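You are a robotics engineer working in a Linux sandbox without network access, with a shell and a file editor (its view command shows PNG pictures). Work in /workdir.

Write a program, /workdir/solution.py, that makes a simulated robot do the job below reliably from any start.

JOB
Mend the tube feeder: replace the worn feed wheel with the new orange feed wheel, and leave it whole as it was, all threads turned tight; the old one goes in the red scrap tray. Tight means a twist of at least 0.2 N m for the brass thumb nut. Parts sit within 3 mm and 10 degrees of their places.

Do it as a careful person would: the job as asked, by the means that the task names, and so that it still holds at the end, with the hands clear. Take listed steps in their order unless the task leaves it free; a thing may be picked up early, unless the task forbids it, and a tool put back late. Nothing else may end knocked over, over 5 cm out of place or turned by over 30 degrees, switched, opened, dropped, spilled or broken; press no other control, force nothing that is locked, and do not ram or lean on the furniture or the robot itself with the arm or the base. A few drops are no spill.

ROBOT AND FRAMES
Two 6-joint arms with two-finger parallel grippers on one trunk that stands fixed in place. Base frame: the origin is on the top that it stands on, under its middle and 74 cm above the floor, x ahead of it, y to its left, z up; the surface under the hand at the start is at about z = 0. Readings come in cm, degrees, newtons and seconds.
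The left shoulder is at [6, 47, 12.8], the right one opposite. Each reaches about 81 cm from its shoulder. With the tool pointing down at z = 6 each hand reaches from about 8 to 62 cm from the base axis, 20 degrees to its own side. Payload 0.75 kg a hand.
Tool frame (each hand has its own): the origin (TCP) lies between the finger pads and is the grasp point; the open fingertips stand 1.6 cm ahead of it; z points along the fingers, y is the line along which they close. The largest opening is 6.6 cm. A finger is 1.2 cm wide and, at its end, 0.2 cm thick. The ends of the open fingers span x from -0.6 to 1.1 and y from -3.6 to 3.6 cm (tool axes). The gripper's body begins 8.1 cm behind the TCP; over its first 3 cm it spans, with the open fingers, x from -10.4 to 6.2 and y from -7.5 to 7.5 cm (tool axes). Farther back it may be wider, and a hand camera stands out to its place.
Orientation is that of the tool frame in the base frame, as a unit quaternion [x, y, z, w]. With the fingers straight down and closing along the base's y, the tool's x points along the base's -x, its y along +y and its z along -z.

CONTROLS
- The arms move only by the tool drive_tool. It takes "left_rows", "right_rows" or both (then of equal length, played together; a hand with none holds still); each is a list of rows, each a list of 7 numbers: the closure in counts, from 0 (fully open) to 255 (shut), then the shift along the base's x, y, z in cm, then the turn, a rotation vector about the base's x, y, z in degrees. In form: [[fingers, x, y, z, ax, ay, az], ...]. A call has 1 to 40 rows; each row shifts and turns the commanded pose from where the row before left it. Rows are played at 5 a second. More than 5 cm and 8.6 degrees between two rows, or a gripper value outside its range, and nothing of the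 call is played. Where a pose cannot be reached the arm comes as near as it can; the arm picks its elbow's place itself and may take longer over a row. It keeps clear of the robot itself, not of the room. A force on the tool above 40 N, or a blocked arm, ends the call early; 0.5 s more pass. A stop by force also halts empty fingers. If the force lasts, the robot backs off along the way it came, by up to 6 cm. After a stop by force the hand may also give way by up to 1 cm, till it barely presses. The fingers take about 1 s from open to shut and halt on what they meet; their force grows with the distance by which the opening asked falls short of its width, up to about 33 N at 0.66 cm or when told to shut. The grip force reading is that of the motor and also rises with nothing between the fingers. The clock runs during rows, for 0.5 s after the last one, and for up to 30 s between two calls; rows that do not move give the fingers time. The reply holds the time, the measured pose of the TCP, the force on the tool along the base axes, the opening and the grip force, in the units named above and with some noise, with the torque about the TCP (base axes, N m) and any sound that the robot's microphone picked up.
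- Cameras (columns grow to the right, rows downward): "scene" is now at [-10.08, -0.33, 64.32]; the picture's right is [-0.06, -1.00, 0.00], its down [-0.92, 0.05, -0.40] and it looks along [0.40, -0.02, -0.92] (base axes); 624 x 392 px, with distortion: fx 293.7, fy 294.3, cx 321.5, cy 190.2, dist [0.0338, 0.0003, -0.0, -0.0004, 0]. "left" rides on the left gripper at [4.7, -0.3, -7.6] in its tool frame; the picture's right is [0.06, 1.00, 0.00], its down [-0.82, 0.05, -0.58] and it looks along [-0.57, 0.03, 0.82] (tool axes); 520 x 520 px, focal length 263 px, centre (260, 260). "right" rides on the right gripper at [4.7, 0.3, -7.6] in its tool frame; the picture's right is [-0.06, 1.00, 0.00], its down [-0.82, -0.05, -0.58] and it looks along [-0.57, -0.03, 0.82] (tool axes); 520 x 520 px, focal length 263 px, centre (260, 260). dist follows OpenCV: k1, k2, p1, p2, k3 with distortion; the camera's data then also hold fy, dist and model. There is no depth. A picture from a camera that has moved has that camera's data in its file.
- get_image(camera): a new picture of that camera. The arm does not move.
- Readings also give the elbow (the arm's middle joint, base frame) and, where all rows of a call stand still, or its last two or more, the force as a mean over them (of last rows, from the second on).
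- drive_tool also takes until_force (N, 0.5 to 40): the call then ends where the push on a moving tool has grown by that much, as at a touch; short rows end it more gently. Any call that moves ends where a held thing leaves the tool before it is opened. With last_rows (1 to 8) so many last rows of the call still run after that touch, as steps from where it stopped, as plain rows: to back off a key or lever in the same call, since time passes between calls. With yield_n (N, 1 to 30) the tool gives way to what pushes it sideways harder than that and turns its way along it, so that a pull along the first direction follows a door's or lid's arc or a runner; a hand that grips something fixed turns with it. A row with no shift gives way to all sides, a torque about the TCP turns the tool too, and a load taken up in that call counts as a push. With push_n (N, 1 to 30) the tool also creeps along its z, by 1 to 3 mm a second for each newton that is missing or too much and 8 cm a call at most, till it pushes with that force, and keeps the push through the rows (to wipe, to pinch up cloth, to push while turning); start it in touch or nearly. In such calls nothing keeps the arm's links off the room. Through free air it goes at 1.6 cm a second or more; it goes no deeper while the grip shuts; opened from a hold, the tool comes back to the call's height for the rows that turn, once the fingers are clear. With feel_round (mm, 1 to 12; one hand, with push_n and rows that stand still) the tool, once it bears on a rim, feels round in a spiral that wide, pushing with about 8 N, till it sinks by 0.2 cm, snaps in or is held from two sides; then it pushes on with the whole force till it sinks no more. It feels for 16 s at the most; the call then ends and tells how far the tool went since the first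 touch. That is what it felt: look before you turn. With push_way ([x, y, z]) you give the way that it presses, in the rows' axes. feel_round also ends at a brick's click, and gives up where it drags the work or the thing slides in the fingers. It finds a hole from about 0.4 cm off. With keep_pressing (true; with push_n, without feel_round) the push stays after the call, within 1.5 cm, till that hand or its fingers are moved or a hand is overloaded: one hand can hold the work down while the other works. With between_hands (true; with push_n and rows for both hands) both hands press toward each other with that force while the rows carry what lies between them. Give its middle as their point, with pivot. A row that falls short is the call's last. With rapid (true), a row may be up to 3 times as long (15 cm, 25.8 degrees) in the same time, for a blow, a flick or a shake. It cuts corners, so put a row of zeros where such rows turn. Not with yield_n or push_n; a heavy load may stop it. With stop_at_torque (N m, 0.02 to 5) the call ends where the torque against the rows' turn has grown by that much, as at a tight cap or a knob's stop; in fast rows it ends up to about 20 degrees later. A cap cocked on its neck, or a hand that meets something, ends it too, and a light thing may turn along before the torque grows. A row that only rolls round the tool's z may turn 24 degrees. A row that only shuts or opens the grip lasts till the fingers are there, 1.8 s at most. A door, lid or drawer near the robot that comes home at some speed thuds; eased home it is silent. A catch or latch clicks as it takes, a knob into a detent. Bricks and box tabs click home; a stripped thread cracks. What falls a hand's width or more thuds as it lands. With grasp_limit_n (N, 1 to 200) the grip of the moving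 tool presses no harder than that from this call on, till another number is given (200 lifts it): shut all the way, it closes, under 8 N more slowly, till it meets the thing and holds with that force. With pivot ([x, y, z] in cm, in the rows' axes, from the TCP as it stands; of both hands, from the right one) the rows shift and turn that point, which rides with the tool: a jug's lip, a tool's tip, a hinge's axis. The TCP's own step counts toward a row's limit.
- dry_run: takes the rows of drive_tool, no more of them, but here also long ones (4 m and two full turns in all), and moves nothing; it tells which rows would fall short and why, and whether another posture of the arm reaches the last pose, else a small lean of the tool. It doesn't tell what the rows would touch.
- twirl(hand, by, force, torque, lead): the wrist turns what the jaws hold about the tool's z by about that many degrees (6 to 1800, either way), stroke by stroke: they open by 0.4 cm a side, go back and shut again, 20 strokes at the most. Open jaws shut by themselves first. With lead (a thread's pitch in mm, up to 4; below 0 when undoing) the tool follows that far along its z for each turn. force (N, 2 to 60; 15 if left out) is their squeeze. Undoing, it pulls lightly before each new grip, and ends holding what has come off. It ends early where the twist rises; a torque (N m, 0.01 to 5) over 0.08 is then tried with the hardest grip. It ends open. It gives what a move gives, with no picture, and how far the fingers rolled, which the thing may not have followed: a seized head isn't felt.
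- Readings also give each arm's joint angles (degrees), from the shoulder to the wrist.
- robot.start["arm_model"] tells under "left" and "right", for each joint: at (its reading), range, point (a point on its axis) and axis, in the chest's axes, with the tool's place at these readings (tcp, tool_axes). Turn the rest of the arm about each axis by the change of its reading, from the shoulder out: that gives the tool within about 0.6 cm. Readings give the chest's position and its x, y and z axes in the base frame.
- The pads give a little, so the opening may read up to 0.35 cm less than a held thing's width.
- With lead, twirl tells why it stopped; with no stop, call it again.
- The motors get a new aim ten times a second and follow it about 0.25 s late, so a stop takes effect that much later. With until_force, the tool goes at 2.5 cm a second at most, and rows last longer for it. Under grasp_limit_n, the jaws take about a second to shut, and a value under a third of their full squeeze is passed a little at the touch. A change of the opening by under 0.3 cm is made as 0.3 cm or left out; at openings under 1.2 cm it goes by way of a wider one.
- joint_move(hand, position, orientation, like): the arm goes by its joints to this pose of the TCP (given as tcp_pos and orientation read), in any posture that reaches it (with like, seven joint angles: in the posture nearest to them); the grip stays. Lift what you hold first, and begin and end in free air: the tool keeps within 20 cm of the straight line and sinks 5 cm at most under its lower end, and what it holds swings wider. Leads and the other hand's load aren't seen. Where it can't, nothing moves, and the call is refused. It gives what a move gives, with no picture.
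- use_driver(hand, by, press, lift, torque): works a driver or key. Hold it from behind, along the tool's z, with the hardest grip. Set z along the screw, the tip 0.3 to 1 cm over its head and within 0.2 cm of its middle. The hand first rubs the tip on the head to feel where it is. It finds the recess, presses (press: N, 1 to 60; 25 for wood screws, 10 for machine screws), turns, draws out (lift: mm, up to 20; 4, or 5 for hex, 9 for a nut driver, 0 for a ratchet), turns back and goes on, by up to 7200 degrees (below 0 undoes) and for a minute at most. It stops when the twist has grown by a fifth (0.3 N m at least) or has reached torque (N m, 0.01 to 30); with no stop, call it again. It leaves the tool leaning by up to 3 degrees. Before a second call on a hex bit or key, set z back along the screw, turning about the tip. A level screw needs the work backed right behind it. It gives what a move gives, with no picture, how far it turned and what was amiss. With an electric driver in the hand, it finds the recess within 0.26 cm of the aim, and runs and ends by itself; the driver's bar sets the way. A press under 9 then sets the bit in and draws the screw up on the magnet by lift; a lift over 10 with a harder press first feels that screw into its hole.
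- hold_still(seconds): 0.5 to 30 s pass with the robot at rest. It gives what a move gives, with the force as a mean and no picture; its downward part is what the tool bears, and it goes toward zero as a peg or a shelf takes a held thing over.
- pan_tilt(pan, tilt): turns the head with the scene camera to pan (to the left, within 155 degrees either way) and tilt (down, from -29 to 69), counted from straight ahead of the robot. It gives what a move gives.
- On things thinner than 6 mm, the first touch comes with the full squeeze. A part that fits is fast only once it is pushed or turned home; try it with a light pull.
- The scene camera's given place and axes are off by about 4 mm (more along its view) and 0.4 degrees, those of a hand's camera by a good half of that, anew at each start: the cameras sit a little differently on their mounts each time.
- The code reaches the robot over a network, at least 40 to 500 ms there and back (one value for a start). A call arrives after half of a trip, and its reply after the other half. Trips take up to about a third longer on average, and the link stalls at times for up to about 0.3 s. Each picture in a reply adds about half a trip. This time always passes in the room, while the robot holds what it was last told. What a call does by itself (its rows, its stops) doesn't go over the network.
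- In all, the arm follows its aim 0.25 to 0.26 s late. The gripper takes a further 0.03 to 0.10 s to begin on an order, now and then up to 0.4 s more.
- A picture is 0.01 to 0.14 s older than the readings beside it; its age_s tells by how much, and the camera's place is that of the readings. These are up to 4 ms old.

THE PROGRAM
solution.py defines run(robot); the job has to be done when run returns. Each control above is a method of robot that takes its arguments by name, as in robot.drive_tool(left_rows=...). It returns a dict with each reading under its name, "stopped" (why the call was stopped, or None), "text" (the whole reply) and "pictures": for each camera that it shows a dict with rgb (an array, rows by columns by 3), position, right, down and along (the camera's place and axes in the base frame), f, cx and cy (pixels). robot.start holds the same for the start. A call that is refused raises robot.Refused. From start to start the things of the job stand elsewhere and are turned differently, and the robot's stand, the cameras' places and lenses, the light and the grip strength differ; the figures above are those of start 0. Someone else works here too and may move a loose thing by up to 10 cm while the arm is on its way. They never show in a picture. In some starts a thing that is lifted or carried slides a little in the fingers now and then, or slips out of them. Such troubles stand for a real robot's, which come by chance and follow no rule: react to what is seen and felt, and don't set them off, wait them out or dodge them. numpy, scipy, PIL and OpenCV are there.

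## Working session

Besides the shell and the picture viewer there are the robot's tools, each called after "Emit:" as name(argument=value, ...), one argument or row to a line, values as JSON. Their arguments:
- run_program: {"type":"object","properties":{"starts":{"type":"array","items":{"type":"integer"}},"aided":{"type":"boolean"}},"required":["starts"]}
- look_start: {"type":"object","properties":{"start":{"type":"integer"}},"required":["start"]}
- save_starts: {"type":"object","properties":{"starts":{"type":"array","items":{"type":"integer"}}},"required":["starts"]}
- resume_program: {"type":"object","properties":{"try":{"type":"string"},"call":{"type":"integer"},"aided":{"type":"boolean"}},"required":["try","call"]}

Start 0 reads:
time_s: 0.0
left_tcp_pos: [27.72, 7.95, 26.94]
left_orientation: [0.004, 1.0, 0.01, -0.006]
left_force: [-0.6, 0.3, -0.8]
left_torque: [0.0, 0.02, 0.0]
left_gripper_width: 6.61
left_grip_force: 0.1
left_joint angles: [60.9, 20.9, 0.0, 53.3, 0.1, 107.1, 60.4]
left_elbow: [13.9, 32.81, 38.71]
right_tcp_pos: [30.59, -17.71, 27.11]
right_orientation: [-0.003, 1.0, -0.007, -0.006]
right_force: [-0.5, 0.5, -0.1]
right_torque: [0.0, 0.01, 0.02]
right_gripper_width: 6.61
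right_grip_force: 0.0
right_joint angles: [50.0, 6.0, 0.0, 74.3, 0.0, 100.8, 49.6]
right_elbow: [11.79, -40.12, 42.01]
chest position: [-0.02, -0.01, 12.81]
chest axes: [[1.0, -0.0002, 0.0], [0.0002, 1.0, 0.0], [0.0, 0.0, 1.0]]
head pan, tilt: [-3.2, 66.5]
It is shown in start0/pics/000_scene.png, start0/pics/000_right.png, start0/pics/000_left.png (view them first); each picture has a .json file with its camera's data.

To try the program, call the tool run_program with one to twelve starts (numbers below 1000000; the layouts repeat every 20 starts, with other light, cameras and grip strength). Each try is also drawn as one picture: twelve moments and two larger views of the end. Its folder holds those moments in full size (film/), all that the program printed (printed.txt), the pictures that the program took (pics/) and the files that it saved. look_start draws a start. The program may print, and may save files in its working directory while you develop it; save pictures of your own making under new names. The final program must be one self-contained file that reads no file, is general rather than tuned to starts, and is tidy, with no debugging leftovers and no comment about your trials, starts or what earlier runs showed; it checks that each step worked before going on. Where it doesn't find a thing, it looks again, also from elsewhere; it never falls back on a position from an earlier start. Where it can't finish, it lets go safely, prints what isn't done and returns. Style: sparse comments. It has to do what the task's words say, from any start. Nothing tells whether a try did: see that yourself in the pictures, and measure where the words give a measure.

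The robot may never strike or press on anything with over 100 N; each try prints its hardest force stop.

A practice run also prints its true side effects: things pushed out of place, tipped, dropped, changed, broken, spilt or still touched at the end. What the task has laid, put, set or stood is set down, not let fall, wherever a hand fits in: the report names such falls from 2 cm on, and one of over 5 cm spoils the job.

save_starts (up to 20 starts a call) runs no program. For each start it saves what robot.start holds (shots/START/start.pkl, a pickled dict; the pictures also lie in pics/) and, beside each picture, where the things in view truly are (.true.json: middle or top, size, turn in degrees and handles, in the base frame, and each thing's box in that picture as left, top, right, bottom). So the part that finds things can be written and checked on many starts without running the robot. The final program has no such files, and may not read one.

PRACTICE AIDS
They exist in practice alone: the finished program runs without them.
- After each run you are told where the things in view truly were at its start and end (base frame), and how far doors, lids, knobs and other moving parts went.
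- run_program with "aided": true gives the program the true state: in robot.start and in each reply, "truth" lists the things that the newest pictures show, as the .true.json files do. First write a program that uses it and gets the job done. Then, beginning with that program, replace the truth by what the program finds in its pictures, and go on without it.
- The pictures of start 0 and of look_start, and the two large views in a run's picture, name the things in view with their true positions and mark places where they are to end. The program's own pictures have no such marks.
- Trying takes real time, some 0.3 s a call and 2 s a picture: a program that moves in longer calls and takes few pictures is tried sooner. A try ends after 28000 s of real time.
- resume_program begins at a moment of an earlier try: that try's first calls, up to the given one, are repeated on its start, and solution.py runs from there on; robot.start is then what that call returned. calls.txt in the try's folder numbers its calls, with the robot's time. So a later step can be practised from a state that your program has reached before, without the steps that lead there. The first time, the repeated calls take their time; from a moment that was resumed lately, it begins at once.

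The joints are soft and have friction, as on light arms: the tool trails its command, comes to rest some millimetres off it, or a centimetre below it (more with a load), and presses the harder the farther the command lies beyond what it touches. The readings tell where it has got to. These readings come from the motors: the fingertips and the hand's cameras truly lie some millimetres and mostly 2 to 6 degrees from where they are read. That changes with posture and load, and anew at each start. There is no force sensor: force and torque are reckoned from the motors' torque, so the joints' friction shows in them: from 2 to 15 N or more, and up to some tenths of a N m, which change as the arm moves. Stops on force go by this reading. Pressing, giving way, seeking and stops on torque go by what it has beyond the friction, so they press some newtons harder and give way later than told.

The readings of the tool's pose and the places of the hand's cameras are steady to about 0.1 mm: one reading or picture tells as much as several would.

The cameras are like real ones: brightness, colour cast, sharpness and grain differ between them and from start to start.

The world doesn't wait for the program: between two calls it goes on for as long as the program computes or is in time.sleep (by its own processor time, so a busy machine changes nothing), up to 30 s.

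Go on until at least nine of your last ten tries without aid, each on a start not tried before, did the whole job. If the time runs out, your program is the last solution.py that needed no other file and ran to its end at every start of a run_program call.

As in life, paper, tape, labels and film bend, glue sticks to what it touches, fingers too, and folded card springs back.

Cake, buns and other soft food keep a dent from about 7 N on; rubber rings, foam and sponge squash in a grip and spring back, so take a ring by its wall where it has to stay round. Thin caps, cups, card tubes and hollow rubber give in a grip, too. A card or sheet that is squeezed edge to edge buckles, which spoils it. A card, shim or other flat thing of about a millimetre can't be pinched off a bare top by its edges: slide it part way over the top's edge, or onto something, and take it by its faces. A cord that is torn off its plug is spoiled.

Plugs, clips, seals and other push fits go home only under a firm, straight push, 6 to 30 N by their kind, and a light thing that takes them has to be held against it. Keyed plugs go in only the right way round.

```bash
cd /workdir; ls -laR . | head -50; cat start0/pics/*.json; nproc; python3 -c "import cv2, scipy, numpy, sys; print(cv2.__version__, scipy.__version__, numpy.__version__, sys.version)"
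```

```text
.:
total 16
drwxr-xr-x  4 agent agent 4096 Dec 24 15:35 .
drwxr-xr-x 22 root  root  4096 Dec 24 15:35 ..
drwxr-xr-x  2 agent agent 4096 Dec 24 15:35 pics
drwxr-xr-x  3 agent agent 4096 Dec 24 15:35 start0

./pics:
total 8
drwxr-xr-x 2 agent agent 4096 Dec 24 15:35 .
drwxr-xr-x 4 agent agent 4096 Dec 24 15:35 ..

./start0:
total 12
drwxr-xr-x 3 agent agent 4096 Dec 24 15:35 .
drwxr-xr-x 4 agent agent 4096 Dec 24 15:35 ..
drwxr-xr-x 2 agent agent 4096 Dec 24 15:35 pics

./start0/pics:
total 1024
drwxr-xr-x 2 agent agent   4096 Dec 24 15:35 .
drwxr-xr-x 3 agent agent   4096 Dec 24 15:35 ..
-rw-r--r-- 1 agent agent    194 Jan  1  1970 000_left.json
-rw-r--r-- 1 agent agent 373118 Jan  1  1970 000_left.png
-rw-r--r-- 1 agent agent    198 Jan  1  1970 000_right.json
-rw-r--r-- 1 agent agent 320864 Jan  1  1970 000_right.png
-rw-r--r-- 1 agent agent    272 Jan  1  1970 000_scene.json
-rw-r--r-- 1 agent agent 326582 Jan  1  1970 000_scene.png
{"position": [23.11, 7.54, 34.56], "right": [-0.0535, 0.9983, 0.0188], "down": [0.8228, 0.0334, 0.5673], "along": [0.5658, 0.0458, -0.8233], "f": 263.3, "cx": 260.0, "cy": 260.0, "age_s": 0.024}{"position": [26.04, -17.33, 34.69], "right": [0.0527, 0.9985, -0.0151], "down": [0.8231, -0.0348, 0.5668], "along": [0.5655, -0.0423, -0.8237], "f": 263.3, "cx": 260.0, "cy": 260.0, "age_s": 0.038}{"position": [-10.08, -0.33, 64.32], "right": [-0.056, -0.9984, 0.0], "down": [-0.9159, 0.0514, -0.3981], "along": [0.3974, -0.0223, -0.9174], "f": 293.7, "cx": 321.5, "cy": 190.2, "fy": 294.3, "dist": [0.0338, 0.0003, -0.0, -0.0004, 0], "model": "radial", "age_s": 0.038}2
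4.12.0 1.16.1 2.3.5 3.13.15 (main, Aug  5 2026, 12:25:43) [GCC 15.3.0]
```

View /workdir/start0/pics/000_scene.png

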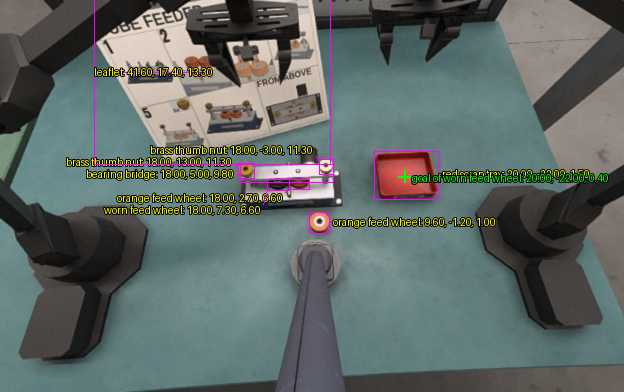

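View /workdir/start0/pics/000_right.png

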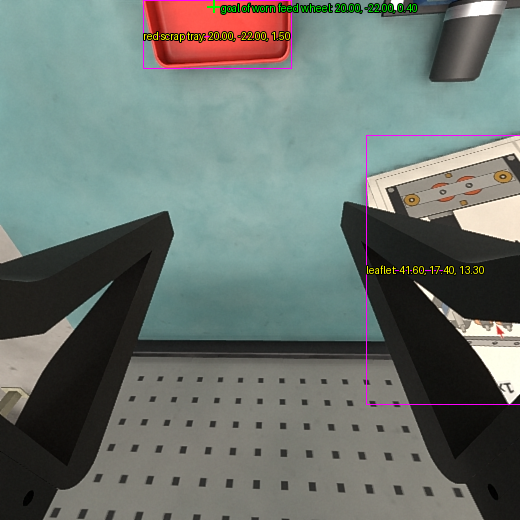

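View /workdir/start0/pics/000_left.png

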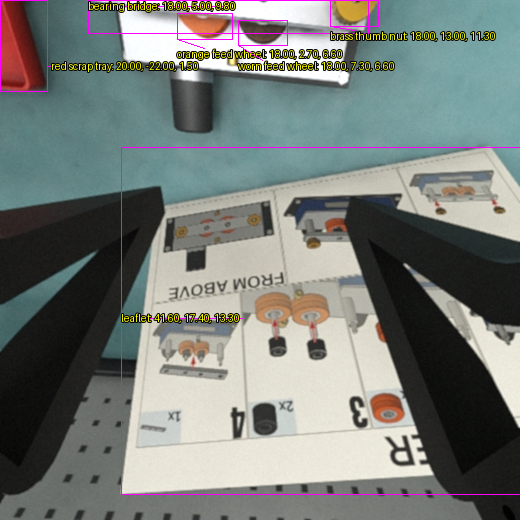

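Emit:
save_starts(
  starts=[0,1,2,3,4,5,6,7,8,9,10,11,12,13,14,15,16,17,18,19],
)

```text
shots/0: start.pkl, pics/000_scene.true.json, pics/000_right.true.json, pics/000_left.true.json
shots/1: start.pkl, pics/000_scene.true.json, pics/000_right.true.json, pics/000_left.true.json
shots/2: start.pkl, pics/000_scene.true.json, pics/000_right.true.json, pics/000_left.true.json
shots/3: start.pkl, pics/000_scene.true.json, pics/000_right.true.json, pics/000_left.true.json
shots/4: start.pkl, pics/000_scene.true.json, pics/000_right.true.json, pics/000_left.true.json
shots/5: start.pkl, pics/000_scene.true.json, pics/000_right.true.json, pics/000_left.true.json
shots/6: start.pkl, pics/000_scene.true.json, pics/000_right.true.json, pics/000_left.true.json
shots/7: start.pkl, pics/000_scene.true.json, pics/000_right.true.json, pics/000_left.true.json
shots/8: start.pkl, pics/000_scene.true.json, pics/000_right.true.json, pics/000_left.true.json
shots/9: start.pkl, pics/000_scene.true.json, pics/000_right.true.json, pics/000_left.true.json
shots/10: start.pkl, pics/000_scene.true.json, pics/000_right.true.json, pics/000_left.true.json
shots/11: start.pkl, pics/000_scene.true.json, pics/000_right.true.json, pics/000_left.true.json
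shots/12: start.pkl, pics/000_scene.true.json, pics/000_right.true.json, pics/000_left.true.json
shots/13: start.pkl, pics/000_scene.true.json, pics/000_right.true.json, pics/000_left.true.json
shots/14: start.pkl, pics/000_scene.true.json, pics/000_right.true.json, pics/000_left.true.json
shots/15: start.pkl, pics/000_scene.true.json, pics/000_right.true.json, pics/000_left.true.json
shots/16: start.pkl, pics/000_scene.true.json, pics/000_right.true.json, pics/000_left.true.json
shots/17: start.pkl, pics/000_scene.true.json, pics/000_right.true.json, pics/000_left.true.json
shots/18: start.pkl, pics/000_scene.true.json, pics/000_right.true.json, pics/000_left.true.json
shots/19: start.pkl, pics/000_scene.true.json, pics/000_right.true.json, pics/000_left.true.json
```

```bash
cd /workdir; ls shots/0 shots/0/pics; cat shots/0/pics/000_scene.true.json; echo; python3 -c "
import pickle
s=pickle.load(open('shots/0/start.pkl','rb'))
for k,v in s.items():
    if k=='pictures':
        for c,p in v.items(): print(c,{a:(b if a!='rgb' else b.shape) for a,b in p.items()})
    else: print(k,':',v)
"
```

```text
shots/0:
pics
start.pkl

shots/0/pics:
000_left.json
000_left.png
000_left.true.json
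000_right.json
000_right.png
000_right.true.json
000_scene.json
000_scene.png
000_scene.true.json
{"time_s": 0.0, "things": [{"name": "orange feed wheel", "centre": [9.6, -1.2, 1.0], "size": [4.4, 4.4, 2.0], "yaw": -19.0, "tilt": 0, "foot_top_z": [0.0, 2.0], "box": [309, 212, 329, 233]}, {"name": "orange feed wheel", "centre": [18.0, 2.7, 6.6], "size": [4.4, 4.4, 2.0], "yaw": -90.0, "tilt": 0, "foot_top_z": [5.6, 7.6], "box": [289, 179, 309, 189]}, {"name": "bearing bridge", "centre": [18.0, 5.0, 9.8], "size": [19.0, 2.8, 1.0], "yaw": -90.0, "tilt": 0, "foot_top_z": [9.3, 10.3], "box": [240, 164, 333, 182]}, {"name": "brass thumb nut", "centre": [18.0, 13.0, 11.3], "size": [2.8, 2.8, 2.0], "yaw": -90.0, "tilt": 0, "foot_top_z": [10.3, 12.3], "box": [238, 163, 254, 178]}, {"name": "brass thumb nut", "centre": [18.0, -3.0, 11.3], "size": [2.8, 2.8, 2.0], "yaw": -90.0, "tilt": 0, "foot_top_z": [10.3, 12.3], "box": [319, 159, 333, 174]}, {"name": "worn feed wheel", "centre": [18.0, 7.3, 6.6], "size": [4.4, 4.4, 2.0], "yaw": -90.0, "tilt": 0, "foot_top_z": [5.6, 7.6], "box": [267, 179, 289, 190]}, {"name": "scrap", "top": [20.0, -22.0, 0.4], "size": [12.4, 10.4], "yaw": -90.0}, {"name": "leaflet", "centre": [41.6, 17.4, 13.3], "size": [42.0, 19.3, 26.5], "yaw": -75.0, "tilt": 0, "foot_top_z": [0.0, 26.5], "box": [94, -18, 330, 164]}, {"name": "red scrap tray", "centre": [20.0, -22.0, 1.5], "size": [13.0, 11.0, 3.0], "yaw": -90.0, "tilt": 0, "foot_top_z": [0.0, 3.0], "box": [374, 151, 438, 199]}]}
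stopped : None
text : time_s: 0.0
left_tcp_pos: [27.72, 7.95, 26.94]
left_orientation: [0.004, 1.0, 0.01, -0.006]
left_force: [-0.6, 0.3, -0.8]
left_torque: [0.0, 0.02, 0.0]
left_gripper_width: 6.61
left_grip_force: 0.1
left_joint angles: [60.9, 20.9, 0.0, 53.3, 0.1, 107.1, 60.4]
left_elbow: [13.9, 32.81, 38.71]
right_tcp_pos: [30.59, -17.71, 27.11]
right_orientation: [-0.003, 1.0, -0.007, -0.006]
right_force: [-0.5, 0.5, -0.1]
right_torque: [0.0, 0.01, 0.02]
right_gripper_width: 6.61
right_grip_force: 0.0
right_joint angles: [50.0, 6.0, 0.0, 74.3, 0.0, 100.8, 49.6]
right_elbow: [11.79, -40.12, 42.01]
chest position: [-0.02, -0.01, 12.81]
chest axes: [[1.0, -0.0002, 0.0], [0.0002, 1.0, 0.0], [0.0, 0.0, 1.0]]
head pan, tilt: [-3.2, 66.5]
time_s : 0.0
left_tcp_pos : [27.72, 7.95, 26.94]
left_orientation : [0.004, 1.0, 0.01, -0.006]
left_force : [-0.6, 0.3, -0.8]
left_torque : [0.0, 0.02, 0.0]
left_gripper_width : 6.61
left_grip_force : 0.1
left_joint angles : [60.9, 20.9, 0.0, 53.3, 0.1, 107.1, 60.4]
left_elbow : [13.9, 32.81, 38.71]
right_tcp_pos : [30.59, -17.71, 27.11]
right_orientation : [-0.003, 1.0, -0.007, -0.006]
right_force : [-0.5, 0.5, -0.1]
right_torque : [0.0, 0.01, 0.02]
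right_gripper_width : 6.61
right_grip_force : 0.0
right_joint angles : [50.0, 6.0, 0.0, 74.3, 0.0, 100.8, 49.6]
right_elbow : [11.79, -40.12, 42.01]
chest position : [-0.02, -0.01, 12.81]
chest axes : [[1.0, -0.0002, 0.0], [0.0002, 1.0, 0.0], [0.0, 0.0, 1.0]]
head pan, tilt : [-3.2, 66.5]
scene {'position': array([-10.08,  -0.33,  64.32]), 'right': array([-0.056 , -0.9984,  0.    ]), 'down': array([-0.9159,  0.0514, -0.3981]), 'along': array([ 0.3974, -0.0223, -0.9174]), 'f': 293.7, 'cx': 321.5, 'cy': 190.2, 'fy': 294.3, 'dist': array([ 0.0338,  0.0003, -0.    , -0.0004,  0.    ]), 'model': 'radial', 'age_s': 0.038, 'rgb': (392, 624, 3)}
right {'position': array([ 26.04, -17.33,  34.69]), 'right': array([ 0.0527,  0.9985, -0.0151]), 'down': array([ 0.8231, -0.0348,  0.5668]), 'along': array([ 0.5655, -0.0423, -0.8237]), 'f': 263.3, 'cx': 260.0, 'cy': 260.0, 'age_s': 0.038, 'rgb': (520, 520, 3)}
left {'position': array([23.11,  7.54, 34.56]), 'right': array([-0.0535,  0.9983,  0.0188]), 'down': array([0.8228, 0.0334, 0.5673]), 'along': array([ 0.5658,  0.0458, -0.8233]), 'f': 263.3, 'cx': 260.0, 'cy': 260.0, 'age_s': 0.024, 'rgb': (520, 520, 3)}
arm_model : {'left': {'at': [60.87, 20.85, 0.0, 53.32, 0.08, 107.11, 60.43], 'range': [[-175.0, 175.0], [-104.0, 70.0], [0.0, 0.0], [2.0, 178.0], [-175.0, 175.0], [-105.0, 126.0], [-175.0, 175.0]], 'point': [[6.0, 47.0, -4.8], [6.0, 47.0, 0.0], [6.0, 47.0, 0.0], [13.91, 32.81, 25.92], [23.27, 16.0, 31.37], [27.96, 7.6, 34.1], [27.83, 7.79, 23.63]], 'axis': [[0.0, 0.0, -1.0], [0.8735, 0.4868, 0.0], [0.0, 0.0, 0.0], [0.8735, 0.4868, 0.0], [-0.4683, 0.8404, -0.2727], [0.8737, 0.4864, -0.0014], [0.0121, -0.0188, 0.9998]], 'slides': [False, False, False, False, False, False, False], 'tcp': [27.72, 7.97, 14.13], 'tool_axes': [[-0.9999,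 0.0072, 0.0114], [0.0074, 0.9998, 0.0187], [-0.0113, 0.0188, -0.9998]]}, 'right': {'at': [49.98, 5.96, 0.0, 74.29, 0.05, 100.81, 49.61], 'range': [[-175.0, 175.0], [-104.0, 70.0], [0.0, 0.0], [2.0, 178.0], [-175.0, 175.0], [-105.0, 126.0], [-175.0, 175.0]], 'point': [[6.0, -47.0, -4.8], [6.0, -47.0, 0.0], [6.0, -47.0, 0.0], [11.81, -40.08, 29.22], [24.49, -24.99, 32.61], [30.83, -17.44, 34.3], [30.69, -17.58, 23.83]], 'axis': [[0.0, 0.0, 1.0], [-0.7658, 0.6431, 0.0], [0.0, 0.0, 0.0], [-0.7658, 0.6431, 0.0], [0.6338, 0.7547, 0.1693], [-0.7659, 0.643, 0.0008], [-0.0126, -0.0137, -0.9998]], 'slides': [False, False, False, False, False, False, False], 'tcp': [30.58, -17.71, 14.33], 'tool_axes': [[-0.9999, -0.0057, 0.0119], [-0.0059, 0.9999, -0.0136], [-0.0118, -0.0137, -0.9998]]}}
```

```bash
cd /workdir; mkdir -p view; python3 -c "
import pickle, numpy as np
from PIL import Image
for g in range(2):
    ims=[pickle.load(open(f'shots/{i}/start.pkl','rb'))['pictures']['scene']['rgb'] for i in range(g*10,g*10+10)]
    ims+= [np.zeros_like(ims[0])]*2
    im=np.vstack([np.hstack(ims[r*3:r*3+3]) for r in range(4)])
    Image.fromarray(im).save(f'view/scenes{g}.png')
"
```

```text
(no output)
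```

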